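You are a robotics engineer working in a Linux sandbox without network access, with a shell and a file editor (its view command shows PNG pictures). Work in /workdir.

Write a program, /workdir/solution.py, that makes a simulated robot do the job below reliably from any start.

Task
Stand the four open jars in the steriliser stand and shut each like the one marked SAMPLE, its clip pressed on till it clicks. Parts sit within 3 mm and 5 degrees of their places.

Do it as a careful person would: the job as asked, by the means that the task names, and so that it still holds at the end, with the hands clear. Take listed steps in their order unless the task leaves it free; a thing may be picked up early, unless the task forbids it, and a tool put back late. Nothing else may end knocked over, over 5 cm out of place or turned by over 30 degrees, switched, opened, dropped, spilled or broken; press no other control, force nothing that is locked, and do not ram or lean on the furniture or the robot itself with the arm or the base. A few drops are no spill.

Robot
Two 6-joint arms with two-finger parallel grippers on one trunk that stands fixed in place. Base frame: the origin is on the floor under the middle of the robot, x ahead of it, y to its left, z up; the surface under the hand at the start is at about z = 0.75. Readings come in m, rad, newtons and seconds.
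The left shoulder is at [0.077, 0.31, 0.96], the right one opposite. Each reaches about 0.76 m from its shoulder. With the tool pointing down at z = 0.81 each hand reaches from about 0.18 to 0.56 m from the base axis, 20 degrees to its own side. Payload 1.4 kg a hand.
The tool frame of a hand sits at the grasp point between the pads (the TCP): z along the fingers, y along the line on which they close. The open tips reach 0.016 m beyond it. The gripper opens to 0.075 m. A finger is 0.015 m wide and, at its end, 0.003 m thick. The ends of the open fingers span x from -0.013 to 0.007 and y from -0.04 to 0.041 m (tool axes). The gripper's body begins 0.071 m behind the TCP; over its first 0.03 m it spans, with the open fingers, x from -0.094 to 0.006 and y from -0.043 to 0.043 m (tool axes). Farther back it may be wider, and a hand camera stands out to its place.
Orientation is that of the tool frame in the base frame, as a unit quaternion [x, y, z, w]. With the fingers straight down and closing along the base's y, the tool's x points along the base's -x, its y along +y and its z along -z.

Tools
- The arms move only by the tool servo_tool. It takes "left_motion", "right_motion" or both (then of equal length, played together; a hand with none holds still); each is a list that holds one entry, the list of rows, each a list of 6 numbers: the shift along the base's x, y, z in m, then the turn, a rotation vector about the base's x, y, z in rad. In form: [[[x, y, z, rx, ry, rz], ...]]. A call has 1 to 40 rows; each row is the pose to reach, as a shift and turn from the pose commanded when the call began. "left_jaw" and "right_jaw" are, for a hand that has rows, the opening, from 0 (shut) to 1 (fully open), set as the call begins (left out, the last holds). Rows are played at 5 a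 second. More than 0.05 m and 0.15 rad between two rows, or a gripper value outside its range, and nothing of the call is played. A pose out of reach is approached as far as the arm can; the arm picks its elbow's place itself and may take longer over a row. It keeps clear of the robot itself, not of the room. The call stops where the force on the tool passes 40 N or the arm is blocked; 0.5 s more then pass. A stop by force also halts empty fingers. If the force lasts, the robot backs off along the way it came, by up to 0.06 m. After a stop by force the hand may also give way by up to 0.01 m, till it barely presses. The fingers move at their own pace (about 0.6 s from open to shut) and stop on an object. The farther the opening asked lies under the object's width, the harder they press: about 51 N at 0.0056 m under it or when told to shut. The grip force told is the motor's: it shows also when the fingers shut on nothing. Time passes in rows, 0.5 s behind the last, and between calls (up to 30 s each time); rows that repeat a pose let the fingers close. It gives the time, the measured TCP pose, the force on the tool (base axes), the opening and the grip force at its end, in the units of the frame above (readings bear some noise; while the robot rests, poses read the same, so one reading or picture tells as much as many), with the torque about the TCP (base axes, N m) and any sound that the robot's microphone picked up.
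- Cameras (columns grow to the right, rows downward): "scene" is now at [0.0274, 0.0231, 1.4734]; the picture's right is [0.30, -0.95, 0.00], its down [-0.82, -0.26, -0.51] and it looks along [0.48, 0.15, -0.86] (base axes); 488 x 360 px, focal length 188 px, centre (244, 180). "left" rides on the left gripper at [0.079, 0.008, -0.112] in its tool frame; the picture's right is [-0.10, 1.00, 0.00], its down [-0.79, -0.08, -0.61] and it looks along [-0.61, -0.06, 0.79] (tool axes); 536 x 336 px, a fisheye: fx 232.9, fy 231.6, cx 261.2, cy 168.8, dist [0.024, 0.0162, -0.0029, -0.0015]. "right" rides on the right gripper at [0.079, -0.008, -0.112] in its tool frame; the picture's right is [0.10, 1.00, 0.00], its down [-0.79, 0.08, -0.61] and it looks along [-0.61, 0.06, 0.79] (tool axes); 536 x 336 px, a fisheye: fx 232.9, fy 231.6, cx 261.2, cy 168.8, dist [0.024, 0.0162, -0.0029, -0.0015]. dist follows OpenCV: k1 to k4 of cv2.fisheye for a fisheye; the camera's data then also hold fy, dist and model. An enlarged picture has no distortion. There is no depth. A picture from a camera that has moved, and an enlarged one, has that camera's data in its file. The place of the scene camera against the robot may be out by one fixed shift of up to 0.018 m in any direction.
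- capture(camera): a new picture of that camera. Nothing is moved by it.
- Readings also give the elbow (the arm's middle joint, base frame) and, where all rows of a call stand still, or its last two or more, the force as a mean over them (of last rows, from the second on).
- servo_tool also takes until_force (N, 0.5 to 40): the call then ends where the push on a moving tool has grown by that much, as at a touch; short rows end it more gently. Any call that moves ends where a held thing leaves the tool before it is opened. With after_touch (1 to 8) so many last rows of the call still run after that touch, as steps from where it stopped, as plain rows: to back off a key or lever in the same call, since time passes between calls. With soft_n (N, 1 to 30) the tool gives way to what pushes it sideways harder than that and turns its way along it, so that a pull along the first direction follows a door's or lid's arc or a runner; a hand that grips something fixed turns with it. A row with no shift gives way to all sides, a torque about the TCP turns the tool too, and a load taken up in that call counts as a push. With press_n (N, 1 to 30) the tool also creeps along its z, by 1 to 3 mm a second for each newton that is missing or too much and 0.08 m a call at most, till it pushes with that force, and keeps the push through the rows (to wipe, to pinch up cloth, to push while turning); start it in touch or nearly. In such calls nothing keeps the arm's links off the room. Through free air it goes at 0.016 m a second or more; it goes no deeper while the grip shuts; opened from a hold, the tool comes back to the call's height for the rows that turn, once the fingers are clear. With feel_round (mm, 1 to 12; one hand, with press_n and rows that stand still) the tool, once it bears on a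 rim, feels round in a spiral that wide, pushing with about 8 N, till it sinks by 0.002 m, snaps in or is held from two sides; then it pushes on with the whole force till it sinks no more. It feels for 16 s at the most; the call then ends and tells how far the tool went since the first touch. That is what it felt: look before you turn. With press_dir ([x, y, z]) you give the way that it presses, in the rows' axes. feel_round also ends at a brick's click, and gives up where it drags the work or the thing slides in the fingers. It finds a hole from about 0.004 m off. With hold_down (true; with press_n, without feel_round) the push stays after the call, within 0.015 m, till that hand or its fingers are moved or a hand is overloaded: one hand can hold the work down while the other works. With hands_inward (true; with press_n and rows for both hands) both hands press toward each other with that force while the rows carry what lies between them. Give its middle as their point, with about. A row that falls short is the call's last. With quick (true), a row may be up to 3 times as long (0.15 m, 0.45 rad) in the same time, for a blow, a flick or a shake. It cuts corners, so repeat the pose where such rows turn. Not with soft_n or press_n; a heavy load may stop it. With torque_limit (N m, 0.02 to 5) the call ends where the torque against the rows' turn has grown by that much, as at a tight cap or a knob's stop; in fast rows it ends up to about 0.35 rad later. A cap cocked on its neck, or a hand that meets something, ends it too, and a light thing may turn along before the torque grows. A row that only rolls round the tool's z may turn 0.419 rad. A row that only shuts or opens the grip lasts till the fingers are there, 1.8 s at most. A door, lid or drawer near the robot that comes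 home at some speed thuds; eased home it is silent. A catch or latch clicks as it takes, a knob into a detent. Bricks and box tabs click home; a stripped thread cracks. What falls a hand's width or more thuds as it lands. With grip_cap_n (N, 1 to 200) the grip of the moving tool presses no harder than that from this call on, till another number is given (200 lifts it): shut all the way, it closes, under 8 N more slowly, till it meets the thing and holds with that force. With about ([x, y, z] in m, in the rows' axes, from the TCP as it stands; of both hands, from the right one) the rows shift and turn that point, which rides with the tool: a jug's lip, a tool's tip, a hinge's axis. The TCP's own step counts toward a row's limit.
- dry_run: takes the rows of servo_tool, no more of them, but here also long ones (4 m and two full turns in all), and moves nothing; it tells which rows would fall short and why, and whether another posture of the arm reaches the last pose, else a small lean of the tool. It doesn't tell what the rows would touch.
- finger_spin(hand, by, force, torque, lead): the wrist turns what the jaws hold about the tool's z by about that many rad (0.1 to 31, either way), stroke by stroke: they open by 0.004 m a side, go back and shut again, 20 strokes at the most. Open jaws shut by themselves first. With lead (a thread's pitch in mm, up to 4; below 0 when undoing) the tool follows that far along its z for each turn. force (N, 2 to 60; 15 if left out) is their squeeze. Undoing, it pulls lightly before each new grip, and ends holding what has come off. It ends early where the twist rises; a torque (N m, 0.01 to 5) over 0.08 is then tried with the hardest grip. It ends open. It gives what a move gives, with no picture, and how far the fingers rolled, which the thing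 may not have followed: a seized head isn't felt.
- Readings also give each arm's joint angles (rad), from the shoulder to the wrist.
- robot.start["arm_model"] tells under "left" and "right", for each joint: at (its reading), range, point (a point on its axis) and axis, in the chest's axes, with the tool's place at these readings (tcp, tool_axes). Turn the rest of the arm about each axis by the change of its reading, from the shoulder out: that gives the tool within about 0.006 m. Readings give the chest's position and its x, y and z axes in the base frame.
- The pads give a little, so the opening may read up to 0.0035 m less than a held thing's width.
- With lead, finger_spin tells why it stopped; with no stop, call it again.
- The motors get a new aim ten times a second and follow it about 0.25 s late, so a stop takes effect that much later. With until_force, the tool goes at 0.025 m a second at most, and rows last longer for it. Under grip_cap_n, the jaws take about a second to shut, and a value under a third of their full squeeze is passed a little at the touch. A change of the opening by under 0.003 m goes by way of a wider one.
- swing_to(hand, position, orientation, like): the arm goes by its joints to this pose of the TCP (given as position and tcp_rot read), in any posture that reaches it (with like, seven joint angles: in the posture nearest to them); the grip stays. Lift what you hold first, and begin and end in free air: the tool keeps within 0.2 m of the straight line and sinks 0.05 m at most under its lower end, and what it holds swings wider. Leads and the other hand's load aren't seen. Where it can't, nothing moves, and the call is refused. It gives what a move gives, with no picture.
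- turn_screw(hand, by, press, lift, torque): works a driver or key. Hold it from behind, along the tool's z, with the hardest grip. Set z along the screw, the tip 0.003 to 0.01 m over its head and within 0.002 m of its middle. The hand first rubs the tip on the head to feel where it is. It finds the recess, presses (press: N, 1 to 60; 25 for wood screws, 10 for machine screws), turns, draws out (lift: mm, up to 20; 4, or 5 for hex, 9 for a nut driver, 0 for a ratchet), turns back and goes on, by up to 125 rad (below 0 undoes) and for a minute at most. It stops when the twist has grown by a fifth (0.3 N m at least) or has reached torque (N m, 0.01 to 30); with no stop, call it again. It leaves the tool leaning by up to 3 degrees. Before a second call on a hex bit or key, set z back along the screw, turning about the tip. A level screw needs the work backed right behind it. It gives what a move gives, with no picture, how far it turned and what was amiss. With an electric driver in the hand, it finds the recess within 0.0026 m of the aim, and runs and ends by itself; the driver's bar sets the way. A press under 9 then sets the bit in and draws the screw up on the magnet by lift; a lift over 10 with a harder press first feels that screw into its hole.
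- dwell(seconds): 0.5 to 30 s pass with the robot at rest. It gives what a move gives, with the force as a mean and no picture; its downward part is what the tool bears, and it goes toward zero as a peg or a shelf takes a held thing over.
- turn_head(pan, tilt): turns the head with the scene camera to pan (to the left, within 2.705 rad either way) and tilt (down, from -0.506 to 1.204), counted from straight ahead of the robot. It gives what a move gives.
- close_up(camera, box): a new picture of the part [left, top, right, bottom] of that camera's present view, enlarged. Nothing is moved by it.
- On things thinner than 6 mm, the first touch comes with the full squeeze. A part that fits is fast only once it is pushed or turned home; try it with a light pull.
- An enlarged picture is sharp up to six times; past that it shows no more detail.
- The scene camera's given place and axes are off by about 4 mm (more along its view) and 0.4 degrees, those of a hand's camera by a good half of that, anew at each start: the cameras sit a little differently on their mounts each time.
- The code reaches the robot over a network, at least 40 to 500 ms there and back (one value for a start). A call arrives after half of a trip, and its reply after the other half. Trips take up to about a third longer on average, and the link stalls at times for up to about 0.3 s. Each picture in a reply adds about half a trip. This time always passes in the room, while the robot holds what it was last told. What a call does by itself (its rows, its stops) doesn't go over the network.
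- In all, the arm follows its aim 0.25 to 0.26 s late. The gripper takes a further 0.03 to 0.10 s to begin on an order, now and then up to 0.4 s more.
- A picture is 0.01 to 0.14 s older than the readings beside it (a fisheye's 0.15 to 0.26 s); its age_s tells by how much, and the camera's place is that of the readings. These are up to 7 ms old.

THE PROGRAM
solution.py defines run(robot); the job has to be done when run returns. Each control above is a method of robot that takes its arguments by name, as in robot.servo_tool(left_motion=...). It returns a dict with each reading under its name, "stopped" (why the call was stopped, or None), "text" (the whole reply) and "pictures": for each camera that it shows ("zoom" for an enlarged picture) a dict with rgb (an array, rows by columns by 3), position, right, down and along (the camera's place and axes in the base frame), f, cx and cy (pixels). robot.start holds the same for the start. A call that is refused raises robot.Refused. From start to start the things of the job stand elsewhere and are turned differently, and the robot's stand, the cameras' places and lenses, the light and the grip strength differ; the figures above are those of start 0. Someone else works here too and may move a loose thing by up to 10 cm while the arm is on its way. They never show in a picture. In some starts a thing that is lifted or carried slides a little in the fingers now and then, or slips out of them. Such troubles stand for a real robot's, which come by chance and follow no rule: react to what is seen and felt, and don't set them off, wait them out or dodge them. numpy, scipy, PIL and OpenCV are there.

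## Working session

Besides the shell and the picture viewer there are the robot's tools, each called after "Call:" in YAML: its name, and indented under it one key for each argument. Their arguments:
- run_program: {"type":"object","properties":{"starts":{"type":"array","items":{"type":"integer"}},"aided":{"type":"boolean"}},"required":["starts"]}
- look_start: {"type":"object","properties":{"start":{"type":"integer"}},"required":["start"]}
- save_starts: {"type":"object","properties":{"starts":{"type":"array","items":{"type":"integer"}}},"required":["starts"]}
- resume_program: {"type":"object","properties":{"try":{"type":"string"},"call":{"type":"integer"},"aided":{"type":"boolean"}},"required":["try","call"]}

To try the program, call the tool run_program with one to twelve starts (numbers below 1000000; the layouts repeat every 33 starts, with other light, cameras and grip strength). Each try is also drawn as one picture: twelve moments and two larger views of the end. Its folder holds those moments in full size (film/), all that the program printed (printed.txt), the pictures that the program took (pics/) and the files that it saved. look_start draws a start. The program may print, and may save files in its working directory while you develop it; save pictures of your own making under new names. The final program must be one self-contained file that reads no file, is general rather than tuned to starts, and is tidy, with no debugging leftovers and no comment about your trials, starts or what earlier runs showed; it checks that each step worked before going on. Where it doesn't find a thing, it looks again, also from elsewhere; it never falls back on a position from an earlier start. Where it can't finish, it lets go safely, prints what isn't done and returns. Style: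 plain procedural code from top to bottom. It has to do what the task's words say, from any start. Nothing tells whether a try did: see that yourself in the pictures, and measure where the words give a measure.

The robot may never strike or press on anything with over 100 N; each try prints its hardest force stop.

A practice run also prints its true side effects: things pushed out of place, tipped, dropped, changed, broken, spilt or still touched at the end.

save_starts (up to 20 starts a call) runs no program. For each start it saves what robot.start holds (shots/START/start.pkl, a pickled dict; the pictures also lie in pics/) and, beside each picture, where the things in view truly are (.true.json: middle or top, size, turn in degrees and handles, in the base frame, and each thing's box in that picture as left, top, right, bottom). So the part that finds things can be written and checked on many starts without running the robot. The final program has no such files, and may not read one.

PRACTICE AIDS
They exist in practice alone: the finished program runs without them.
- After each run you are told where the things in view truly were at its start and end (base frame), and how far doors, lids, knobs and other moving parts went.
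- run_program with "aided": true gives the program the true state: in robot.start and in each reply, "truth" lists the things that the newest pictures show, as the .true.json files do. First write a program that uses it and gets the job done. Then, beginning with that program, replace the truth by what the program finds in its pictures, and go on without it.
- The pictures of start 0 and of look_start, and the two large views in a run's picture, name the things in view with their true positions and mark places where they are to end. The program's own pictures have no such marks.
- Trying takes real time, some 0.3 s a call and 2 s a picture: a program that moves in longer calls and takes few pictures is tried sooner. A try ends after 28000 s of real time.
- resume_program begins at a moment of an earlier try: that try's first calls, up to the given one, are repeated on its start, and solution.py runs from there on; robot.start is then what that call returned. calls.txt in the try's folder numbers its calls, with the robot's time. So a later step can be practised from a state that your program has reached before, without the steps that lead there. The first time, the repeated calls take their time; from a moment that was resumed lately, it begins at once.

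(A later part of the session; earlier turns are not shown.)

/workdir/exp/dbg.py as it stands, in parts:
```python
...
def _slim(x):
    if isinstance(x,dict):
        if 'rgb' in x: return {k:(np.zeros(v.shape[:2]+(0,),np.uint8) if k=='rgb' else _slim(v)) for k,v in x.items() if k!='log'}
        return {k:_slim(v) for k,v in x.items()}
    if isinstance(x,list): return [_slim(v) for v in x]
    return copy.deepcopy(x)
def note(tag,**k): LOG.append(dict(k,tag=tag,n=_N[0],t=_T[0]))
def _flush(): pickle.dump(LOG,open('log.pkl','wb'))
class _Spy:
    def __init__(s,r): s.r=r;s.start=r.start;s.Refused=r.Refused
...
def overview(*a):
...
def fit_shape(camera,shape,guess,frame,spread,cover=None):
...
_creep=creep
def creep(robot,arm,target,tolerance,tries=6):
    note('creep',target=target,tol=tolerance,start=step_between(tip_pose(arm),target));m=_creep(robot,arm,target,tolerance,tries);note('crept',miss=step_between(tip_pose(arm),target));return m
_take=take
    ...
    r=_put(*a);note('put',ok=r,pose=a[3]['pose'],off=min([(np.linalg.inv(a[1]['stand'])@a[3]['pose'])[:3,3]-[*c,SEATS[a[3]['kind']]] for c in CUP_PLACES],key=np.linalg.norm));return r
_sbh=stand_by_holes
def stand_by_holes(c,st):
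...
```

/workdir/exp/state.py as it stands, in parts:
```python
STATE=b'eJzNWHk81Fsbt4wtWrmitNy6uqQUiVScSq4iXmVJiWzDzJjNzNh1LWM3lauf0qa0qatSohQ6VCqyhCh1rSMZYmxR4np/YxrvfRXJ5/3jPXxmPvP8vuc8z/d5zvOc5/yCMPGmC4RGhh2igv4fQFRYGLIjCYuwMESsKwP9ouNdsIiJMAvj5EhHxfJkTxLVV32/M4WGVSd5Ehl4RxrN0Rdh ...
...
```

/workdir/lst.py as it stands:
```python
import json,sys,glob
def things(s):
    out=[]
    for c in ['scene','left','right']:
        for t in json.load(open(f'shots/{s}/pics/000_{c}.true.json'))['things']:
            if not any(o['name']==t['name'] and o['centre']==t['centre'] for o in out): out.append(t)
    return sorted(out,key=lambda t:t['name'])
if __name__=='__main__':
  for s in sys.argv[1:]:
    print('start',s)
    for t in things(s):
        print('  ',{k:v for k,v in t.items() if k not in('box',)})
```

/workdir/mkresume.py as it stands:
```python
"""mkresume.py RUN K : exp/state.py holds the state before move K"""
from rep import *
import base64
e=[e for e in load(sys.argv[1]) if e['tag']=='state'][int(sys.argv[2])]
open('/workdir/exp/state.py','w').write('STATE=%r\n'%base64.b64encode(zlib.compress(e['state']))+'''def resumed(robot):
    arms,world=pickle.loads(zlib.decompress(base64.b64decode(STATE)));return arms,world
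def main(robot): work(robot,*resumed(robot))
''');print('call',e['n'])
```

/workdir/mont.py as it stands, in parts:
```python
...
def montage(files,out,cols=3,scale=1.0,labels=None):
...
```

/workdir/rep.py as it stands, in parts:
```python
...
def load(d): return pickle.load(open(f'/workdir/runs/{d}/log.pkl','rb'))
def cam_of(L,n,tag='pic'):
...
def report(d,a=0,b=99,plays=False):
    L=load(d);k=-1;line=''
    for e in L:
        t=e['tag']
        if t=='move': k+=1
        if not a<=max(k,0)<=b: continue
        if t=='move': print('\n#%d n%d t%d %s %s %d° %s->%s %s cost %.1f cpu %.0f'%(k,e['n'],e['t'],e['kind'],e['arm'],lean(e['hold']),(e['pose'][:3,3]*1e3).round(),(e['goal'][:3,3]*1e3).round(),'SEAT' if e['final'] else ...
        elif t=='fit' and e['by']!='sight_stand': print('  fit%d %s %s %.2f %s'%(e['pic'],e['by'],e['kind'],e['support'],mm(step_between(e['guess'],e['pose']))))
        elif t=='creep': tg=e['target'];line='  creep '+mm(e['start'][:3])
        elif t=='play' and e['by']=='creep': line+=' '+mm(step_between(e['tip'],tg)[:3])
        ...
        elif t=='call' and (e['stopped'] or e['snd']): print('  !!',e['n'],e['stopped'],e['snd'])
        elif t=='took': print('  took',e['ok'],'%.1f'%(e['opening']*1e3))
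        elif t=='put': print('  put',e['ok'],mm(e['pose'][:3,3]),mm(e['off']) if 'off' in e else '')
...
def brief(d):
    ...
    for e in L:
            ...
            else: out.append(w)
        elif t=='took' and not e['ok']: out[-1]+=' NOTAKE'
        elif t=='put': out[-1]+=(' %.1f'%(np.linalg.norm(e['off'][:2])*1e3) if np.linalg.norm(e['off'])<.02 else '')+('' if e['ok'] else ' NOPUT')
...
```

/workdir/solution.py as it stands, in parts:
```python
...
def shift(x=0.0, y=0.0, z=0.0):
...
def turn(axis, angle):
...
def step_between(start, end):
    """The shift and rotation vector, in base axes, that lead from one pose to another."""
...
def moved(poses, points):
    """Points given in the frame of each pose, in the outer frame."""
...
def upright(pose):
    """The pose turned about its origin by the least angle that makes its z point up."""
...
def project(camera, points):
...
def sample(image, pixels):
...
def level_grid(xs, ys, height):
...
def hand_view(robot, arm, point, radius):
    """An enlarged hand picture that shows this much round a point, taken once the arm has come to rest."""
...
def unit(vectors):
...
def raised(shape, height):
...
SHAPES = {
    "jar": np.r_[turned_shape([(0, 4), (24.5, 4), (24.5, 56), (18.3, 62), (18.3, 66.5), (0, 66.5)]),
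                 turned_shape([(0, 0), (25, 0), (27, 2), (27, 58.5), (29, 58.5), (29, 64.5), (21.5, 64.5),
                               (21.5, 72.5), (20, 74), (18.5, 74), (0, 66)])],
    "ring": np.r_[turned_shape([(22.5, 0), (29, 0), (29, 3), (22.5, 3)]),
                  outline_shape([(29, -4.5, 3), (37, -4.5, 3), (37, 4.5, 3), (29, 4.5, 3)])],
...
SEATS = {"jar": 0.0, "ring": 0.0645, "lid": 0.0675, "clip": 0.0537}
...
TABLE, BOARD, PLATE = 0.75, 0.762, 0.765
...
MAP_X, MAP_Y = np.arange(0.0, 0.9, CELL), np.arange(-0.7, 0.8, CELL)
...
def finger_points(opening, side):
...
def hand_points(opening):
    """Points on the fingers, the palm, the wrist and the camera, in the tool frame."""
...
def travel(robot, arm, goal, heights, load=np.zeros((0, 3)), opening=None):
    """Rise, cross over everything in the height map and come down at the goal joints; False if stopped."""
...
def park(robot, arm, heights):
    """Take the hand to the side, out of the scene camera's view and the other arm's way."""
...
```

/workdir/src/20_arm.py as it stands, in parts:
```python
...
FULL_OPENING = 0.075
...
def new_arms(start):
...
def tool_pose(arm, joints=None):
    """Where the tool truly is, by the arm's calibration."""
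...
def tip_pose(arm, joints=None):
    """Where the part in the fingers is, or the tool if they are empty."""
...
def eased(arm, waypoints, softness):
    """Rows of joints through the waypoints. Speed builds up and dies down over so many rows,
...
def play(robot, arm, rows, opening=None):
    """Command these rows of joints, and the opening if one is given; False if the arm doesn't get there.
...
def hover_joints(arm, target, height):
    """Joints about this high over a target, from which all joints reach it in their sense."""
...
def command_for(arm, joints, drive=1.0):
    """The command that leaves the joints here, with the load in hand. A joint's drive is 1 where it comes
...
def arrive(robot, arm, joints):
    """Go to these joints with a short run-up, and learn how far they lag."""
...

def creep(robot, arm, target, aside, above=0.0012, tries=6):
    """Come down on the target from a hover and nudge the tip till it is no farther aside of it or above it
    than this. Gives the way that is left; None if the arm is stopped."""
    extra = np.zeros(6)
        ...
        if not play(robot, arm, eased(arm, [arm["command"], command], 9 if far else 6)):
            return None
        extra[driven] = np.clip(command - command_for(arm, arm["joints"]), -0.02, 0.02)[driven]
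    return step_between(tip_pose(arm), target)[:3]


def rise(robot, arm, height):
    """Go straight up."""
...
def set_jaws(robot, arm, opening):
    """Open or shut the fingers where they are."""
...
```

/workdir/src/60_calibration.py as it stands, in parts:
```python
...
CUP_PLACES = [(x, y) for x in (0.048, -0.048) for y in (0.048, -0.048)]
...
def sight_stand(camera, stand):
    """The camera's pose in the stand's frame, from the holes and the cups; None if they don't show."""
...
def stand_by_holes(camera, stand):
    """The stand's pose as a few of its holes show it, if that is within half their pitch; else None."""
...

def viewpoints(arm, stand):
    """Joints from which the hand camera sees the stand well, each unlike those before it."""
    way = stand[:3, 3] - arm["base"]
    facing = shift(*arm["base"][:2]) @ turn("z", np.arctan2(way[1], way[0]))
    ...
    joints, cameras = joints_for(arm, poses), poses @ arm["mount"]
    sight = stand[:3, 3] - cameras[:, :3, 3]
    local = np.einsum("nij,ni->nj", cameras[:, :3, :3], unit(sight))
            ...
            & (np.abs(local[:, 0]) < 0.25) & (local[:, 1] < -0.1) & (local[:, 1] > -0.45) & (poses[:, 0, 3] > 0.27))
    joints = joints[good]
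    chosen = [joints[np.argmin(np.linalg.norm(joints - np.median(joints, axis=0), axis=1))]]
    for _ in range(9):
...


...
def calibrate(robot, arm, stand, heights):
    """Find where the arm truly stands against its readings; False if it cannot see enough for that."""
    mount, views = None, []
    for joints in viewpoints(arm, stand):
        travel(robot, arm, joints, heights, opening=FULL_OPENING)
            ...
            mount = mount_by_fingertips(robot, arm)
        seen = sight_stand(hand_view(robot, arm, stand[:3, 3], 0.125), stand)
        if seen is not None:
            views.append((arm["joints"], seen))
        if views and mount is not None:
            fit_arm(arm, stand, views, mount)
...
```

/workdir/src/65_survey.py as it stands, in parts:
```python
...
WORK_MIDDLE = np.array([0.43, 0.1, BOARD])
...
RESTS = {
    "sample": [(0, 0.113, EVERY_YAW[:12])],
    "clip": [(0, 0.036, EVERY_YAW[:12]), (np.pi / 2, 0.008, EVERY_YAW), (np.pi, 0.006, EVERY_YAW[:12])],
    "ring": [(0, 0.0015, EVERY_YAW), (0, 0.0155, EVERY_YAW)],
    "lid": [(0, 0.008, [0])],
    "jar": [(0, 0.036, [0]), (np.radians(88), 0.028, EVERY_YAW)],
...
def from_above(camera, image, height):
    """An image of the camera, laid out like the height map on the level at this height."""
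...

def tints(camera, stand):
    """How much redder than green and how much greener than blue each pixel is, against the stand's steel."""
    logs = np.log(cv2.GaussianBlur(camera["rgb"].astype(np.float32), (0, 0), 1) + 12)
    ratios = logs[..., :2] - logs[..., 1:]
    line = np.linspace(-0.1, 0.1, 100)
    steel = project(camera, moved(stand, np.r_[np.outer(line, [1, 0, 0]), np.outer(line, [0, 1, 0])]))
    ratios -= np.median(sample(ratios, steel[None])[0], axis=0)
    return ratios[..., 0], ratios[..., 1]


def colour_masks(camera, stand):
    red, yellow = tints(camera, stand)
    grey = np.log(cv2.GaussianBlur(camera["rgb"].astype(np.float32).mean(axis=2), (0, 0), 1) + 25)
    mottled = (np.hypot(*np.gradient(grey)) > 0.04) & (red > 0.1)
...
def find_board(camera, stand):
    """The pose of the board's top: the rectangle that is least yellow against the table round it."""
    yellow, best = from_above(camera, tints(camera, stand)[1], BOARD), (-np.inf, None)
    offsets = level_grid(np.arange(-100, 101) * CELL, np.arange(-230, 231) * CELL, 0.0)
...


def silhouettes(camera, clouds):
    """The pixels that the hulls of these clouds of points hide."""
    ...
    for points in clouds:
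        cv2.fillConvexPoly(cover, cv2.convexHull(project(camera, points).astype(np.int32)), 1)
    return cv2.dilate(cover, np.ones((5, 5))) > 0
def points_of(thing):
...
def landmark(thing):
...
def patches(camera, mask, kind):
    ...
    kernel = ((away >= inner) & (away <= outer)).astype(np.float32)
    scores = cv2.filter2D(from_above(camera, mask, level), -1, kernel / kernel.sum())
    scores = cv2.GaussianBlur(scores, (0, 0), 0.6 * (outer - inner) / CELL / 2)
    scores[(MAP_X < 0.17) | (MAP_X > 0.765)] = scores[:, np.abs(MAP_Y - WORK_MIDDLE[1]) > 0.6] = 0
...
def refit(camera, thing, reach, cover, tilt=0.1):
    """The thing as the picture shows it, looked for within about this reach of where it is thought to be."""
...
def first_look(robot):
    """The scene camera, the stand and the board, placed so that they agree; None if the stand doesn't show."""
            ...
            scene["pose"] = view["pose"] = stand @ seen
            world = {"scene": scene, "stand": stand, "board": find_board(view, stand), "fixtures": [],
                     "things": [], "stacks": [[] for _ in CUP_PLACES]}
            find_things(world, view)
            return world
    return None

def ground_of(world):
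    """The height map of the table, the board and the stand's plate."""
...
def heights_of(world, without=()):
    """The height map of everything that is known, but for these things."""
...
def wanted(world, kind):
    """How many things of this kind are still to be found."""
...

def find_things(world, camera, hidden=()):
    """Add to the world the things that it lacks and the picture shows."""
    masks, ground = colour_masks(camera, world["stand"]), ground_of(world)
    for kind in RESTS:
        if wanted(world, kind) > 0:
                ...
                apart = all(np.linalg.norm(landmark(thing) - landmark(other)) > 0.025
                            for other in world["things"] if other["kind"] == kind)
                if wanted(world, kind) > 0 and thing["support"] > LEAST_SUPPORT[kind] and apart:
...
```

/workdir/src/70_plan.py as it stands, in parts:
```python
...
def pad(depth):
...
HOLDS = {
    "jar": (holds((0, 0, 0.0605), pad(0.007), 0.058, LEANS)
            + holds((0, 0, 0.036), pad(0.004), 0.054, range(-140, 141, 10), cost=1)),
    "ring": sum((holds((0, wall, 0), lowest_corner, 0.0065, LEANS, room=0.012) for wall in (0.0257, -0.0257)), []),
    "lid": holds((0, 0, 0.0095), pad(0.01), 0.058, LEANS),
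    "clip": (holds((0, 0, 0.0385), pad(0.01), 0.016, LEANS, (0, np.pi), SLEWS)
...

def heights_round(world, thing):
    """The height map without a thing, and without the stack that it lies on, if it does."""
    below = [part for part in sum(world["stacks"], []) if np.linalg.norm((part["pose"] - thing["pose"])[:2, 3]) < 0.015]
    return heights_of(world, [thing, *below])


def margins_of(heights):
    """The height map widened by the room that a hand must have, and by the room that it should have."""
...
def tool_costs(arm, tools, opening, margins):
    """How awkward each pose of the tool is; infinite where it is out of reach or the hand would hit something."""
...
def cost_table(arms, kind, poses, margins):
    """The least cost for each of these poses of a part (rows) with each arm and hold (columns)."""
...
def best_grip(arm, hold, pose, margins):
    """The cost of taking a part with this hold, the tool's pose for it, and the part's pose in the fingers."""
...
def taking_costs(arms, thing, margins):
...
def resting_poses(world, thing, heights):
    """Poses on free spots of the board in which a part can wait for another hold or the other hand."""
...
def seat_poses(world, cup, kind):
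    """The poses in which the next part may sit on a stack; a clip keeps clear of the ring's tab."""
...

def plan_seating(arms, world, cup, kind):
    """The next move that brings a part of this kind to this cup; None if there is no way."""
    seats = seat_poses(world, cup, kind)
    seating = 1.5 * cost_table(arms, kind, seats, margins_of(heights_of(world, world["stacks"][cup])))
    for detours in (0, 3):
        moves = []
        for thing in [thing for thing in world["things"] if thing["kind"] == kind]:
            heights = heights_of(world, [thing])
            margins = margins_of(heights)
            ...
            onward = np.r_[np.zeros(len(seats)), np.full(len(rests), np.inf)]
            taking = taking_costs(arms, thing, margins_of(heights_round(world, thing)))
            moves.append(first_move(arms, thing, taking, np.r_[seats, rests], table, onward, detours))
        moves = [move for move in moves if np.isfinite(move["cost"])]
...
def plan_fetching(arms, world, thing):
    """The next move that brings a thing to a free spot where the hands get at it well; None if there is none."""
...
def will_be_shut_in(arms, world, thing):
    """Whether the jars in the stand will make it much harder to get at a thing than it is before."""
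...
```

```bash
cd /workdir && cat > src/80_handle.py <<'EOF'
# ---------------------------------------------------------------- taking and putting down

WEIGHTS = {"jar": 1.5, "ring": 0.0, "lid": 0.3, "clip": 0.1}
# How far over its seat each part begins to slip over or into what is below it, and how far aside it may be there.
ENTRIES = {"jar": 0.022, "ring": 0.0095, "lid": 0.0065, "clip": 0.029}
LEEWAYS = {"jar": 0.0025, "ring": 0.0012, "lid": 0.0018, "clip": 0.0018}
LEAST_CLOSE_SUPPORT = {"jar": 0.36, "ring": 0.5, "lid": 0.36, "clip": 0.38}
OFF_CENTRE = 0.0017


def finger_clouds(arm):
    return [moved(tool_pose(arm), finger_points(arm["opening"], side)) for side in (1, -1)]


def spot(camera, arm, thing, reach):
    """Note the thing's pose as this hand picture shows it; False if it isn't within a few times this reach."""
    cover = silhouettes(camera, finger_clouds(arm))
    near, far = (refit(camera, thing, reach * factor, cover, 0.1 * factor) for factor in (1, 2))
    seen = far if far["support"] > near["support"] + 0.04 else near
    if seen["support"] > LEAST_CLOSE_SUPPORT[thing["kind"]]:
        thing["pose"], thing["support"] = seen["pose"], 0.0
    return seen["support"] > LEAST_CLOSE_SUPPORT[thing["kind"]]


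def is_near(pose, other, distance, angle):
    step = step_between(pose, other)
    return np.linalg.norm(step[:3]) < distance and np.linalg.norm(step[3:]) < angle


def is_within(miss, aside, height):
    return np.linalg.norm(miss[:2]) < aside and abs(miss[2]) < height


def holding(arm, hold):
    return hold["width"] - 0.004 < arm["opening"] < hold["width"] + 0.005


def forget(world, thing):
    world["things"] = [other for other in world["things"] if other is not thing]
    world["lost"] = landmark(thing)


def let_go(robot, arm, hold, height):
    set_jaws(robot, arm, hold["opening"])
    arm["tip"], arm["load"] = np.eye(4), 0.0
    rise(robot, arm, height)


def take(robot, world, arm, thing, hold):
    """Look at a thing from close by, grip it and lift it; False if it isn't in the fingers then."""
    margins = margins_of(heights_of(world, [thing]))
    for attempt in range(5):
        cost, planned, in_hand = best_grip(arm, hold, thing["pose"], margins)
        hover = max(0.035, points_of(thing)[:, 2].max() - moved(planned, hand_points(0))[:, 2].min() + 0.018)
        if not (np.isfinite(cost)
                and travel(robot, arm, hover_joints(arm, planned, hover), heights_of(world), opening=hold["opening"])):
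            return False
        grip = np.linalg.inv(thing["pose"]) @ planned
        if not spot(hand_view(robot, arm, landmark(thing), 0.06), arm, thing, 0.005):
            world["disproved"].append(thing)
            forget(world, thing)
            return False
        if is_near(planned, thing["pose"] @ grip, 0.005, 0.07 + 0.03 * attempt):
            miss = creep(robot, arm, thing["pose"] @ grip, 0.0015, 0.0015)
            if is_within(miss, 0.003, 0.003 + 0.001 * attempt):
                break
            rise(robot, arm, hover)
    else:
        return False
    set_jaws(robot, arm, 0)
    if holding(arm, hold):
        arm["tip"], arm["load"] = shift(*miss @ planned[:3, :3] * [1, 0, 1]) @ in_hand, WEIGHTS[thing["kind"]]
        rise(robot, arm, 0.03)
    if not holding(arm, hold):
        let_go(robot, arm, hold, hover)
        return False
    return True


def held_part(camera, arm, kind, hold):
    """The pose of the part in the fingers, in the tool frame; None if the picture doesn't show it there."""
    tool, cover = tool_pose(arm), silhouettes(camera, finger_clouds(arm))
    slack, least = 0.1 if kind == "ring" else 0.03, LEAST_CLOSE_SUPPORT[kind]
    pinch, best = tool @ hold["pinch"], None
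    for factor, roll, pitch in ((1, 0, 0), (2.5, 0, 0), (1.5, 0.3, 0), (1.5, -0.3, 0), (2, 0, 0.4), (2, 0, -0.4)):
        if (roll or pitch) and least > LEAST_CLOSE_SUPPORT[kind] + 0.12:
            break
        guess = pinch @ turn("x", roll) @ turn("y", pitch) @ np.linalg.inv(pinch) @ tip_pose(arm)
        pose, support = fit_shape(camera, SHAPES[kind], guess, pinch,
                                  [0.003 * factor, 0.0006, 0.003 * factor, slack, 0.1 * factor, slack], cover)
        if support > least:
            best, least = np.linalg.inv(tool) @ pose, support + 0.04
    return best


def seat_view(robot, world, arm, point, seat):
    """A hand picture at the stand. Where it shows enough holes, they trim the arm's calibration for this seat."""
    camera = hand_view(robot, arm, point, 0.085)
    stand = stand_by_holes(camera, world["stand"])
    camera["trimmed"] = stand is not None
    if camera["trimmed"]:
        error = (stand @ np.linalg.inv(world["stand"]) @ seat - seat)[:3, 3]
        arm["origin"], camera["pose"] = arm["origin"] - error, shift(*-error) @ camera["pose"]
    return camera


def stack_foot(camera, stack, guess, clouds):
    """Where the picture shows the foot of a stack's axis; the guess if it doesn't."""
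    foot = shift(*guess[:2, 3], PLATE)
    shape = np.concatenate([raised(SHAPES[part["kind"]], SEATS[part["kind"]]) for part in stack if part["kind"] != "clip"])
    shape = shape[(shape[:, 2] > ENTRIES["jar"]) & (np.hypot(shape[:, 0], shape[:, 1]) < 0.0292)]
    spread = [0.0015, 0.0015, 0.0008] if camera["trimmed"] else [0.003, 0.003, 0.003]
    pose, support = fit_shape(camera, shape, foot, foot, [*spread, 0, 0, 0], silhouettes(camera, clouds))
    return (pose if support > 0.3 else foot)[:3, 3]


def press_home(robot, arm):
    """Press harder and harder till the clip clicks; whether it does."""
    for force in (4, 8, 12, 16):
        arm["load"] = -force
        if arm["clicked"] or not play(robot, arm, eased(arm, [arm["command"], command_for(arm, arm["joints"])], 4)):
            break
    arm["load"] = 0.0
    play(robot, arm, eased(arm, [arm["command"], command_for(arm, arm["joints"], 0)], 4))
    return arm["clicked"]


def lower(robot, arm, kind, goal, seating, lenience):
    """Ease the part onto its goal; False if it comes out too far aside or a clip doesn't click.
    A ring is left over the jar's neck, which is in the way of the inner finger."""
    if seating:
        fingertips = moved(np.linalg.inv(arm["tip"]), hand_points(arm["opening"]))[:, 2].min()
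        entry = shift(z=ENTRIES[kind] + 0.0025 - min(fingertips, 0)) @ goal
        if not is_within(creep(robot, arm, entry, 0.0008, 0.003), LEEWAYS[kind] * lenience, 0.006):
            return False
        if kind == "ring":
            return True
    creep(robot, arm, shift(z=0.003) @ goal, 0.001, 0.002, tries=4)
    miss = creep(robot, arm, shift(z=-0.001) @ goal, 0.005, 0.0012, tries=2)
    if seating and kind == "clip":
        return is_within(miss, 0.004, 0.012) and press_home(robot, arm)
    return not seating or is_within(miss, 0.0025 * lenience, 0.004)


def handiest(arm, hold, goals, margins):
    """The goal, in any spin that comes to the same, at which the part in the fingers is easiest to let go of.
    The first one has the advantage; None if none will do."""
    goals = (goals[:, None] @ [turn("z", spin - hold["spins"][0]) for spin in hold["spins"]]).reshape(-1, 4, 4)
    costs = tool_costs(arm, goals @ np.linalg.inv(arm["tip"]), hold["opening"], margins)
    costs[1:] += 0.3
    return goals[np.argmin(costs)] if np.isfinite(costs).any() else None


def bring(robot, world, arm, thing, hold, goals, stack):
    """Carry the part to one of the goals, measure both there and ease it down; whether that worked."""
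    kind, heights = thing["kind"], heights_of(world, [thing])
    margins = margins_of(heights_of(world, [thing, *(stack or [])]))
    hover = max(0.035, 0 if stack is None else ENTRIES[kind] + 0.02)
    for attempt in range(6):
        goal = handiest(arm, hold, goals, margins)
        if goal is None:
            return False
        planned, origin = goal @ np.linalg.inv(arm["tip"]), arm["origin"]
        there = travel(robot, arm, hover_joints(arm, goal, hover), heights, moved(arm["tip"], SHAPES[kind][::7, :3]))
        if not holding(arm, hold):
            return False
        middle = (landmark(dict(thing, pose=tip_pose(arm))) + goal[:3, 3]) / 2
        camera = hand_view(robot, arm, middle, 0.07) if stack is None else seat_view(robot, world, arm, middle, goal)
        in_hand = held_part(camera, arm, kind, hold)
        arm["tip"] = arm["tip"] if in_hand is None else in_hand
        if stack:
            foot = stack_foot(camera, stack, goal, [*finger_clouds(arm), points_of(dict(thing, pose=tip_pose(arm)))])
            goal = shift(*foot + [0, 0, SEATS[kind]] - goal[:3, 3]) @ goal
        goals, planned = goal[None], shift(*arm["origin"] - origin) @ planned
        if there and is_near(planned, goal @ np.linalg.inv(arm["tip"]), 0.005, 0.06 + 0.01 * attempt):
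            arm["clicked"] = False
            if lower(robot, arm, kind, goal, stack is not None, 1 + 0.15 * attempt) or arm["clicked"]:
                thing["pose"] = goal
                return True
            rise(robot, arm, hover)
    return False


def square_up(robot, world, arm, centre, way):
    """Shut the fingers round the flange of the jar in a cup, along this way if the arm can. That draws the jar
    to the cup's centre, and a ring that hangs on its neck with it."""
    tools = np.concatenate([centre @ hold["tools"] for hold in HOLDS["jar"] if hold["cost"] == 0])
    others = [part for part in sum(world["stacks"], world["things"]) if is_near(part["pose"], centre, 0.09, np.inf)]
    costs = tool_costs(arm, tools, FULL_OPENING, margins_of(heights_of(world, others)))
    tool = tools[np.argmin(costs - 10 * np.abs(tools[:, :2, 1] @ unit(way[:2])))]
    if np.isfinite(costs).any() and travel(robot, arm, hover_joints(arm, tool, 0.045), heights_of(world), opening=FULL_OPENING):
        origin = arm["origin"]
        seat_view(robot, world, arm, centre[:3, 3] + [0, 0, 0.04], shift(z=SEATS["ring"]) @ centre)
        if np.linalg.norm(arm["origin"] - origin) > 0.002:
            arrive(robot, arm, hover_joints(arm, tool, 0.045))
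        if is_within(creep(robot, arm, tool, 0.0008, 0.003), 0.002, 0.006):
            set_jaws(robot, arm, 0.056)
            set_jaws(robot, arm, FULL_OPENING)
        rise(robot, arm, 0.045)


def sits_well(robot, world, arm, thing, stack):
    """Look at a part that was left on a stack, set right what is askew; whether it sits as it should."""
    kind = thing["kind"]
    centre = min((world["stand"] @ shift(*place) for place in CUP_PLACES),
                 key=lambda centre: np.linalg.norm((centre - thing["pose"])[:2, 3]))
    for attempt in range(4):
        camera = seat_view(robot, world, arm, landmark(thing) - [0, 0, SEATS[kind] / 3], thing["pose"])
        foot = stack_foot(camera, [*stack, thing], thing["pose"], finger_clouds(arm))
        for part in stack:
            part["pose"] = shift(*(foot - part["pose"][:3, 3])[:2]) @ part["pose"]
        seat = foot + [0, 0, SEATS[kind]]
        thing["pose"] = shift(*seat - thing["pose"][:3, 3]) @ upright(thing["pose"])
        if kind == "clip":
            return arm["clicked"]
        if not spot(camera, arm, thing, 0.003):
            forget(world, thing)
            return False
        askew, off_centre = thing["pose"][:3, 3] - seat, (foot - centre[:3, 3]) * camera["trimmed"]
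        seated = np.linalg.norm(askew) < 0.0024 and thing["pose"][2, 2] > np.cos(0.06)
        hanging = kind == "ring" and not seated and np.linalg.norm(askew[:2]) < 0.008
        if attempt == 3 or not (hanging or seated and np.linalg.norm(off_centre[:2]) > OFF_CENTRE):
            break
        square_up(robot, world, arm, centre, askew + 0.01 * thing["pose"][:3, 2] if hanging else off_centre)
    return seated


def put(robot, world, arm, thing, hold, goal, stack):
    """Put the part down at its goal, which is a seat on a stack or else on the board; whether that worked.
    A part that can't be brought there is laid on a free spot or else put back."""
    brought = bring(robot, world, arm, thing, hold, goal[None], stack)
    if not brought and holding(arm, hold):
        arm["misses"].append(arm["joints"])
        rests = resting_poses(world, thing, heights_of(world, [thing]))
        bring(robot, world, arm, thing, hold, np.r_[rests, [thing["pose"]]], None)
    lost = not holding(arm, hold)
    if lost:
        thing["pose"] = tip_pose(arm)
    let_go(robot, arm, hold, 0.04)
    if brought and stack is not None:
        return sits_well(robot, world, arm, thing, stack)
    if lost or not spot(hand_view(robot, arm, landmark(thing), 0.06), arm, thing, 0.003):
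        forget(world, thing)
        return False
    return brought


EOF
python3 - <<'EOF'
import re
def sub(path,a,b,n=1):
    s=open(path).read();assert a in s,(path,a);open(path,'w').write(s.replace(a,b,n))
sub('src/20_arm.py','def creep(robot, arm, target, aside, above=0.0012, tries=6):','def creep(robot, arm, target, aside, above, tries=6):')
sub('src/20_arm.py',"Gives the way that is left; None if the arm is stopped.","Gives the way that is left, which is endless if the arm is stopped.")
sub('src/20_arm.py',"            return None\n        extra","            return np.full(3, np.inf)\n        extra")
# survey
sub('src/65_survey.py','''def tints(camera, stand):
    """How much redder than green and how much greener than blue each pixel is, against the stand's steel."""
    logs = np.log(cv2.GaussianBlur(camera["rgb"].astype(np.float32), (0, 0), 1) + 12)
    ratios = logs[..., :2] - logs[..., 1:]
    line = np.linspace(-0.1, 0.1, 100)
    steel = project(camera, moved(stand, np.r_[np.outer(line, [1, 0, 0]), np.outer(line, [0, 1, 0])]))
    ratios -= np.median(sample(ratios, steel[None])[0], axis=0)
    return ratios[..., 0], ratios[..., 1]


def colour_masks(camera, stand):
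    red, yellow = tints(camera, stand)
''','''def colour_masks(camera, cast):
    red, yellow = np.moveaxis(tints(camera) - cast, 2, 0)
''')
sub('src/65_survey.py','from_above(camera, tints(camera, stand)[1], BOARD)','from_above(camera, tints(camera)[..., 1], BOARD)')
sub('src/60_calibration.py','def viewpoints(arm, stand):\n    """Joints from which the hand camera sees the stand well, each unlike those before it."""\n    way = stand[:3, 3] - arm["base"]','''def tints(camera):
    """How much redder than green and how much greener than blue each pixel is."""
    logs = np.log(cv2.GaussianBlur(camera["rgb"].astype(np.float32), (0, 0), 1) + 12)
    return logs[..., :2] - logs[..., 1:]


def colour_cast(camera, stand):
    """The tints that a camera gives to the stand's grey steel."""
    line = np.linspace(-0.1, 0.1, 100)
    steel = project(camera, moved(stand, np.r_[np.outer(line, [1, 0, 0]), np.outer(line, [0, 1, 0])]))
    return np.median(sample(tints(camera), steel[None])[0], axis=0)


def viewpoints(arm, point):
    """Joints from which the hand camera sees a point well, each unlike those before it."""
    way = point - arm["base"]''')
sub('src/60_calibration.py','sight = stand[:3, 3] - cameras[:, :3, 3]','sight = point - cameras[:, :3, 3]')
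sub('src/60_calibration.py','''    joints = joints[good]
    chosen''','''    if not good.any():
        return []
    joints = joints[good]
    chosen''')
sub('src/60_calibration.py','for joints in viewpoints(arm, stand):','for joints in viewpoints(arm, stand[:3, 3]):')
sub('src/60_calibration.py','''        seen = sight_stand(hand_view(robot, arm, stand[:3, 3], 0.125), stand)
        if seen is not None:
            views.append((arm["joints"], seen))
''','''        camera = hand_view(robot, arm, stand[:3, 3], 0.125)
        seen = sight_stand(camera, stand)
        if seen is not None:
            views.append((arm["joints"], seen))
            arm["cast"] = colour_cast(dict(camera, pose=stand @ seen), stand)
''')
sub('src/65_survey.py','''            world = {"scene": scene, "stand": stand, "board": find_board(view, stand), "fixtures": [],
                     "things": [], "stacks": [[] for _ in CUP_PLACES]}
            find_things(world, view)
            return world
''','''            return {"scene": scene, "cast": colour_cast(view, stand), "stand": stand, "board": find_board(view, stand),
                    "fixtures": [], "things": [], "stacks": [[] for _ in CUP_PLACES], "disproved": [], "lost": WORK_MIDDLE}
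''')
sub('src/65_survey.py','''def find_things(world, camera, hidden=()):
    """Add to the world the things that it lacks and the picture shows."""
    masks, ground = colour_masks(camera, world["stand"]), ground_of(world)
''','''def find_things(world, camera, cast, hidden=(), disproved=()):
    """Add to the world the things that it lacks and the picture shows, but for what has been disproved."""
    masks, ground = colour_masks(camera, cast), ground_of(world)
''')
sub('src/65_survey.py','''                            for other in world["things"] if other["kind"] == kind)''','''                            for other in [*world["things"], *disproved] if other["kind"] == kind)''')
sub('src/65_survey.py','''    scores = cv2.filter2D(from_above(camera, mask, level), -1, kernel / kernel.sum())
''','''    scores = cv2.filter2D(from_above(camera, np.pad(mask[1:-1, 1:-1], 1), level), -1, kernel / kernel.sum())
''')
sub('src/65_survey.py','cv2.convexHull(project(camera, points).astype(np.int32))','cv2.convexHull(np.clip(project(camera, points), -9e3, 9e3).astype(np.int32))')
# planner
sub('src/70_plan.py','''def heights_round(world, thing):
    """The height map without a thing, and without the stack that it lies on, if it does."""
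    below = [part for part in sum(world["stacks"], []) if np.linalg.norm((part["pose"] - thing["pose"])[:2, 3]) < 0.015]
    return heights_of(world, [thing, *below])


''','')
sub('src/70_plan.py','''def plan_seating(arms, world, cup, kind):
    """The next move that brings a part of this kind to this cup; None if there is no way."""
    seats = seat_poses(world, cup, kind)
    seating = 1.5 * cost_table(arms, kind, seats, margins_of(heights_of(world, world["stacks"][cup])))
    for detours in (0, 3):
        moves = []
        for thing in [thing for thing in world["things"] if thing["kind"] == kind]:
''','''def strays_at(world, cup):
    """The loose things that lie on a cup or its stack, the topmost first."""
    centre = (world["stand"] @ shift(*CUP_PLACES[cup]))[:2, 3]
    strays = [thing for thing in world["things"] if np.linalg.norm(points_of(thing)[:, :2] - centre, axis=1).min() < 0.03]
    return sorted(strays, key=lambda thing: -landmark(thing)[2])


def plan_seating(arms, world, cup, kind):
    """The next move that brings a part of this kind to this cup; None if there is no way."""
    seats, strays = seat_poses(world, cup, kind), strays_at(world, cup)
    if len(strays) > 1 or strays and strays[0]["kind"] != kind:
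        return plan_fetching(arms, world, strays[0])
    seating = 1.5 * cost_table(arms, kind, seats, margins_of(heights_of(world, world["stacks"][cup] + strays)))
    for detours in (0, 3):
        moves = []
        for thing in strays or [thing for thing in world["things"] if thing["kind"] == kind]:
''')
sub('src/70_plan.py','''            taking = taking_costs(arms, thing, margins_of(heights_round(world, thing)))
''','''            taking = taking_costs(arms, thing, margins)
''')
EOF
cat > src/90_job.py <<'EOF'
# ---------------------------------------------------------------- the job

# The heights to keep over while it isn't known where everything is.
UNKNOWN = np.full((len(MAP_X), len(MAP_Y)), 0.885, np.float32)
SEARCH_POINTS = level_grid(np.array([0.29, 0.46, 0.63]), np.arange(-0.4, 0.65, 0.17), BOARD).reshape(-1, 3)


def missing(world):
    return sum(wanted(world, kind) for kind in RESTS)


def survey(robot, world):
    """Drop the loose things that the scene camera no longer shows where they were, and look for what is missing."""
    view = overview(robot, world["scene"])
    for thing in [thing for thing in world["things"] if thing["kind"] != "sample"]:
        nearer = [points_of(other) for other in sum(world["stacks"], world["things"])
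                  if other["pose"][0, 3] < thing["pose"][0, 3]]
        support = refit(view, thing, 0.002, silhouettes(view, nearer), tilt=0.03)["support"]
        if support < 0.7 * thing["support"]:
            forget(world, thing)
        thing["support"] = support
    find_things(world, view, world["cast"], disproved=world["disproved"])


def search(robot, arms, world):
    """Look over the table with the hand cameras for what is missing, first where something was last lost."""
    for point in sorted([np.r_[world["lost"][:2], BOARD], *SEARCH_POINTS],
                        key=lambda point: np.linalg.norm(point[:2] - world["lost"][:2])):
        other, arm = sorted(arms, key=lambda arm: -np.linalg.norm(point - arm["base"]))
        for joints in viewpoints(arm, point)[:1] if missing(world) else []:
            park(robot, other, UNKNOWN)
            travel(robot, arm, joints, UNKNOWN, opening=FULL_OPENING)
            find_things(world, hand_view(robot, arm, point, 0.14), arm["cast"], finger_clouds(arm))
    for arm in arms:
        park(robot, arm, UNKNOWN)


def cups_in_order(arms, world):
    """The cups, the farthest first, so that no hand has to reach over a finished jar."""
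    places = moved(world["stand"], np.c_[CUP_PLACES, np.zeros(len(CUP_PLACES))])
    return np.argsort([-min(np.linalg.norm(place[:2] - arm["base"][:2]) for arm in arms) for place in places])


def next_move(arms, world):
    """The next move and the stack that it ends on, if it does; None if there is nothing that can be done."""
    if not any(world["stacks"]):
        moves = [plan_fetching(arms, world, thing) for thing in world["things"]
                 if thing["kind"] != "sample" and will_be_shut_in(arms, world, thing)]
        if any(moves):
            return dict(min(filter(None, moves), key=lambda move: move["cost"]), stack=None)
    for layer, kind in enumerate(SEATS):
        for cup in cups_in_order(arms, world):
            move = plan_seating(arms, world, cup, kind) if len(world["stacks"][cup]) == layer else None
            if move:
                return dict(move, stack=world["stacks"][cup] if move["final"] else None)
    return None


def carry_out(robot, world, move):
    """Take a thing and put it down; whether that worked."""
    arm, thing, stack, origin = move["arm"], move["thing"], move["stack"], move["arm"]["origin"]
    worked = (take(robot, world, arm, thing, move["hold"])
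              and put(robot, world, arm, thing, move["hold"], move["goal"], stack))
    if not worked:
        arm["misses"].append(arm["joints"])
    elif stack is not None:
        forget(world, thing)
        stack.append(thing)
    arm["origin"] = origin
    park(robot, arm, heights_of(world))
    return worked


def work(robot, arms, world):
    """Make one move after another, looking at the table before each, till there is none left."""
    given_up = 0
    for _ in range(45):
        survey(robot, world)
        if missing(world) > given_up:
            search(robot, arms, world)
        given_up = missing(world)
        move = next_move(arms, world)
        if move is None:
            break
        carry_out(robot, world, move)


def run(robot):
    arms = new_arms(robot.start)
    for arm in arms:
        park(robot, arm, UNKNOWN)
    world = first_look(robot)
    for arm in arms:
        calibrate(robot, arm, world["stand"], UNKNOWN)
        park(robot, arm, UNKNOWN)
    work(robot, arms, world)
EOF
python3 - <<'EOF'
def sub(path,a,b,n=1):
    s=open(path).read();assert a in s,(path,a);open(path,'w').write(s.replace(a,b,n))
p='/workdir/exp/dbg.py'
sub(p,"return {k:_slim(v) for k,v in x.items()}","return {k:_slim(v) for k,v in x.items() if k!='both'}")
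sub(p,"""def creep(robot,arm,target,tolerance,tries=6):
    note('creep',target=target,tol=tolerance,start=step_between(tip_pose(arm),target));m=_creep(robot,arm,target,tolerance,tries);""","""def creep(robot,arm,target,*a,**k):
    note('creep',target=target,tol=a,start=step_between(tip_pose(arm),target));m=_creep(robot,arm,target,*a,**k);""")
sub(p,"_sbh=stand_by_holes","""def _tap(name):
    f=globals()[name]
    def g(*a,**k):
        note('in',f=name);r=f(*a,**k);note('out',f=name,r=r);return r
    globals()[name]=g
for _f in ('square_up','search','lower','anchor','calibrate'): _tap(_f)
_sbh=stand_by_holes""")
sub(p,"_flush()\n    if LIMIT","_flush()\n    if LIMIT")
sub('/workdir/mkresume.py',"(STATE)));return arms,world","(STATE)))\n    for a in arms: a['both']=arms\n    return arms,world")
sub('/workdir/rep.py',"        elif t=='took' and not e['ok']:","        elif out and t=='out' and (e['f'] in('square_up','search','anchor') or e['f']=='lower' and not e['r']): out[-1]+=' '+{'square_up':'SQ','search':'SEARCH','anchor':'ANCH','lower':'re'}[e['f']]\n        elif t=='took' and not e['ok']:")
sub('/workdir/rep.py',"        elif t=='took': print","        elif t=='out': print('  ',e['f'],e['r'])\n        elif t=='took': print")
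EOF
./build.sh exp/dbg.py && python3 -c "import solution" && python3 -m pyflakes solution.py 2>&1 | head; cat t21.py; ls runs/019_start3 | head -20
```

```text
python3.13: No module named pyflakes
# planner over the true layouts
from dev import *
from lst import things as truth
S=pickle.load(open('pics/surveys.pkl','rb'))
def mk(s):
    st=pickle.load(open(f'shots/{s}/start.pkl','rb'));arms=[new_arm(n,st) for n in ('left','right')]
    T=truth(s);t=[t for t in T if 'stand' in t['name']][0]
    stand=shift(*t['centre'][:2],PLATE)@turn('z',np.radians((t['yaw']+45)%90-45))
    R=np.array([t['centre'] for t in T if 'rubber' in t['name']]);b=R.mean(0)-[.011,.365,0]
    w={'stand':stand,'board':shift(b[0],b[1],BOARD),'fixtures':[],'things':[],'stacks':[[] for _ in range(4)]}
    for t in T:
        for k,n,m in (('jar','ratat',.037),('ring','rubber',.0015),('lid','lid',.0075),('clip','clip',.021)):
            if n in t['name']:
                tl=np.radians(t['tilt']);yaw=turn('z',np.radians(t['yaw']-(90 if k=='clip' else 0)))
                if k=='jar' and tl>1: Rm=turn('y',tl)
                elif k=='clip' and tl>1: Rm=yaw@turn('y',tl)
                else: Rm=turn('y',tl if t['centre'][0]>b[0] else -tl)@yaw
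                w['things'].append({'kind':k,'pose':shift(*t['centre'])@Rm@shift(z=-m)})
    w['things'].append({'kind':'sample','pose':shift(b[0]+.12,b[1]-.39,.786)})
    note_fixtures(w);return arms,w
def lab(m):
    tz=m['hold']['tools'][0]
    return '%s%d'%(m['arm']['name'][0].upper(),round(np.degrees(np.arctan2(tz[0,2] if abs(tz[1,2])<1e-6 else tz[1,2],-tz[2,2]))))
def nm(t): return '%s%d/%d'%(t['kind'][0],t['pose'][0,3]*100,t['pose'][1,3]*100)
if __name__=='__main__':
  for s in [int(a) for a in sys.argv[1:]] or range(33):
    arms,w=mk(s);t0=time.time();o=''
    cups=[w['stand']@shift(*p) for p in CUP_PLACES]
    order=np.argsort([-min(np.linalg.norm(c[:2,3]-a['base'][:2]) for a in arms) for c in cups])
    for it in range(8):
        ms=[(t,plan_fetching(arms,w,t)) for t in w['things'] if t['kind']!='sample' and will_be_shut_in(arms,w,t)]
        ok=[m for t,m in ms if m]
        if not ok: o+=''.join('NOFETCH(%s) '%nm(t) for t,m in ms);break
        m=min(ok,key=lambda m:m['cost']);o+='%s:%s>%d/%d '%(nm(m['thing']),lab(m),*(m['goal'][:2,3]*100));m['thing']['pose']=m['goal']
    for kind in SEATS:
        o+=' '+kind[0].upper()+':'
        for i in order:
            for it in range(5):
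                cand=[t for t in w['things'] if t['kind']==kind]
                if not cand or len(w['stacks'][i])!=list(SEATS).index(kind): break
                m=plan_seating(arms,w,i,kind)
                if m is None: o+='FAIL(%s)'%','.join(map(nm,cand));break
                th=m['thing'];th['pose']=m['goal']
                o+=lab(m)+('(%.0f) '%m['cost'] if m['final'] else '>')
                if m['final']:
                    w['things']=[t for t in w['things'] if t is not th];w['stacks'][i].append(th);break
    print(s,o,'%.0fs'%(time.time()-t0),flush=True)
calls.txt
film
film.png
log.pkl
pics
printed.txt
solution.py
```

```bash
cd /workdir && wc -l src/*.py solution.py && grep -n "def " src/80_handle.py src/90_job.py && grep -n "_tap\|both" exp/dbg.py mkresume.py && python3 -c "import solution; print('ok')"
```

```text
    60 src/10_geometry.py
   228 src/20_arm.py
    56 src/30_camera.py
   165 src/40_shapes.py
    70 src/50_space.py
   161 src/60_calibration.py
   222 src/65_survey.py
   177 src/70_plan.py
   247 src/80_handle.py
    96 src/90_job.py
  1557 solution.py
  3039 total
src/80_handle.py:11:def finger_clouds(arm):
src/80_handle.py:15:def spot(camera, arm, thing, reach):
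src/80_handle.py:25:def is_near(pose, other, distance, angle):
src/80_handle.py:30:def is_within(miss, aside, height):
src/80_handle.py:34:def holding(arm, hold):
src/80_handle.py:38:def forget(world, thing):
src/80_handle.py:43:def let_go(robot, arm, hold, height):
src/80_handle.py:49:def take(robot, world, arm, thing, hold):
src/80_handle.py:80:def held_part(camera, arm, kind, hold):
src/80_handle.py:96:def seat_view(robot, world, arm, point, seat):
src/80_handle.py:107:def stack_foot(camera, stack, guess, clouds):
src/80_handle.py:117:def press_home(robot, arm):
src/80_handle.py:128:def lower(robot, arm, kind, goal, seating, lenience):
src/80_handle.py:145:def handiest(arm, hold, goals, margins):
src/80_handle.py:154:def bring(robot, world, arm, thing, hold, goals, stack):
src/80_handle.py:184:def square_up(robot, world, arm, centre, way):
src/80_handle.py:202:def sits_well(robot, world, arm, thing, stack):
src/80_handle.py:228:def put(robot, world, arm, thing, hold, goal, stack):
src/90_job.py:8:def missing(world):
src/90_job.py:12:def survey(robot, world):
src/90_job.py:25:def search(robot, arms, world):
src/90_job.py:38:def cups_in_order(arms, world):
src/90_job.py:44:def next_move(arms, world):
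src/90_job.py:59:def carry_out(robot, world, move):
src/90_job.py:74:def work(robot, arms, world):
src/90_job.py:88:def run(robot):
exp/dbg.py:9:        return {k:_slim(v) for k,v in x.items() if k!='both'}
exp/dbg.py:53:def _tap(name):
exp/dbg.py:58:for _f in ('square_up','search','lower','anchor','calibrate'): _tap(_f)
mkresume.py:7:    for a in arms: a['both']=arms
ok
```

```bash
cd /workdir && sed -i "s/arms=\[new_arm(n,st) for n in ('left','right')\]/arms=new_arms(st)/" t21.py && (nohup python3 t21.py > pics/t21.txt 2>&1 &) ; cat t28.py; cat > t29.py <<'EOF'
from rep import *
for d in sorted(glob.glob('runs/01[4-9]*')):
    d=os.path.basename(d)
    try: L=load(d)
    except Exception: continue
    if not isinstance(L,list): continue
    f={}
    for e in L:
        if isinstance(e,dict) and e.get('tag')=='fit' and e['kind']=='clip': f.setdefault(e['pic'],[]).append('%s%.2f'%(e['by'][0],e['support']))
    if f: print(d,f)
EOF
python3 t29.py
```

```text
# clip model check on hand pictures
from rep import *
items=[]
for d in('019_start2','019_start3','019_start18','019_start7','019_start5'):
    L=load(d);seen=set()
    for f in L:
        if f['tag']=='fit' and f['kind']=='clip' and f['support']>.55 and f['pic'] not in seen and f['by']=='refit':
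            seen.add(f['pic']);items.append((d,f['pic']))
print(items)
ims=[]
for d,n in items[:1]+items[-5:]:
    L=load(d);c=cam_of(L,n);f=[e for e in L if e['tag']=='fit' and e['pic']==n and e['kind']=='clip'][0];c['pose']=f['campose']
    im=draw(c,[('clip',f['pose'],(0,255,0))],scale=2);u=(project(c,moved(f['pose'],[[0,0,.022]])[0])*2).astype(int)
    ims.append(np.ascontiguousarray(cv2.getRectSubPix(im,(620,460),(float(u[0]),float(u[1])))[::-1,::-1]))
montage(ims,'pics/m.png',3,1,[str(i) for i in items[:1]+items[-5:]])
015_start3 {149: ['r0.59']}
018_start3 {59: ['r0.59'], 66: ['h0.63'], 84: ['r0.60']}
019_start18 {464: ['r0.56', 'r0.56'], 474: ['h0.66', 'h0.67'], 478: ['h0.68', 'h0.68'], 491: ['r0.59', 'r0.59'], 503: ['r0.65', 'r0.65']}
019_start2 {521: ['r0.60', 'r0.59'], 530: ['h0.64', 'h0.64'], 546: ['r0.60', 'r0.61'], 558: ['r0.59', 'r0.59'], 566: ['h0.62', 'h0.62'], 583: ['r0.63', 'r0.63'], 595: ['r0.61', 'r0.61'], 603: ['h0.70', 'h0.70'], 620: ['r0.57', 'r0.60'], 632: ['r0.60', 'r0.60'], 640: ['h0.68', 'h0.68'], 659: ['r0.39', 'r0.56'], 671: ['r0.60', 'r0.60'], 675: ['r0.62', 'r0.62'], 683: ['h0.69', 'h0.69'], 703: ['r0.44', 'r0.65'], 715: ['r0.59', 'r0.60'], 724: ['h0.41', 'h0.43'], 728: ['h0.45', 'h0.44'], 749: ['r0.33', 'r0.37'], 761: ['r0.58', 'r0.56'], 781: ['r0.64', 'r0.64'], 801: ['r0.52', 'r0.52'], 805: ['r0.00', 'r0.00'], 817: ['r0.00', 'r0.00']}
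019_start3 {610: ['r0.57', 'r0.58'], 618: ['h0.66', 'h0.66'], 634: ['r0.58', 'r0.58'], 646: ['r0.58', 'r0.58'], 655: ['h0.64', 'h0.64'], 673: ['r0.63', 'r0.63']}
019_start5 {430: ['r0.65', 'r0.64']}
019_start7 {496: ['r0.65', 'r0.65']}
```

```bash
cd /workdir && cat > t30.py <<'EOF'
from rep import *
items=[('019_start18',464),('019_start18',474),('019_start2',603),('019_start2',659),('019_start2',781),('019_start3',618)]
ims=[]
for d,n in items:
    L=load(d);c=cam_of(L,n);f=max([e for e in L if e['tag']=='fit' and e['pic']==n and e['kind']=='clip'],key=lambda e:e['support']);c['pose']=f['campose']
    im=cv2.resize(c['rgb'][...,::-1],None,fx=2,fy=2,interpolation=cv2.INTER_CUBIC);u=(project(c,moved(f['pose'],[[0,0,.022]])[0])*2).astype(int)
    ims.append(np.ascontiguousarray(cv2.getRectSubPix(im,(620,460),(float(u[0]),float(u[1])))[::-1,::-1]))
montage(ims,'pics/m.png',3,1,[str(i) for i in items])
EOF
python3 t30.py
```

```text
(no output)
```

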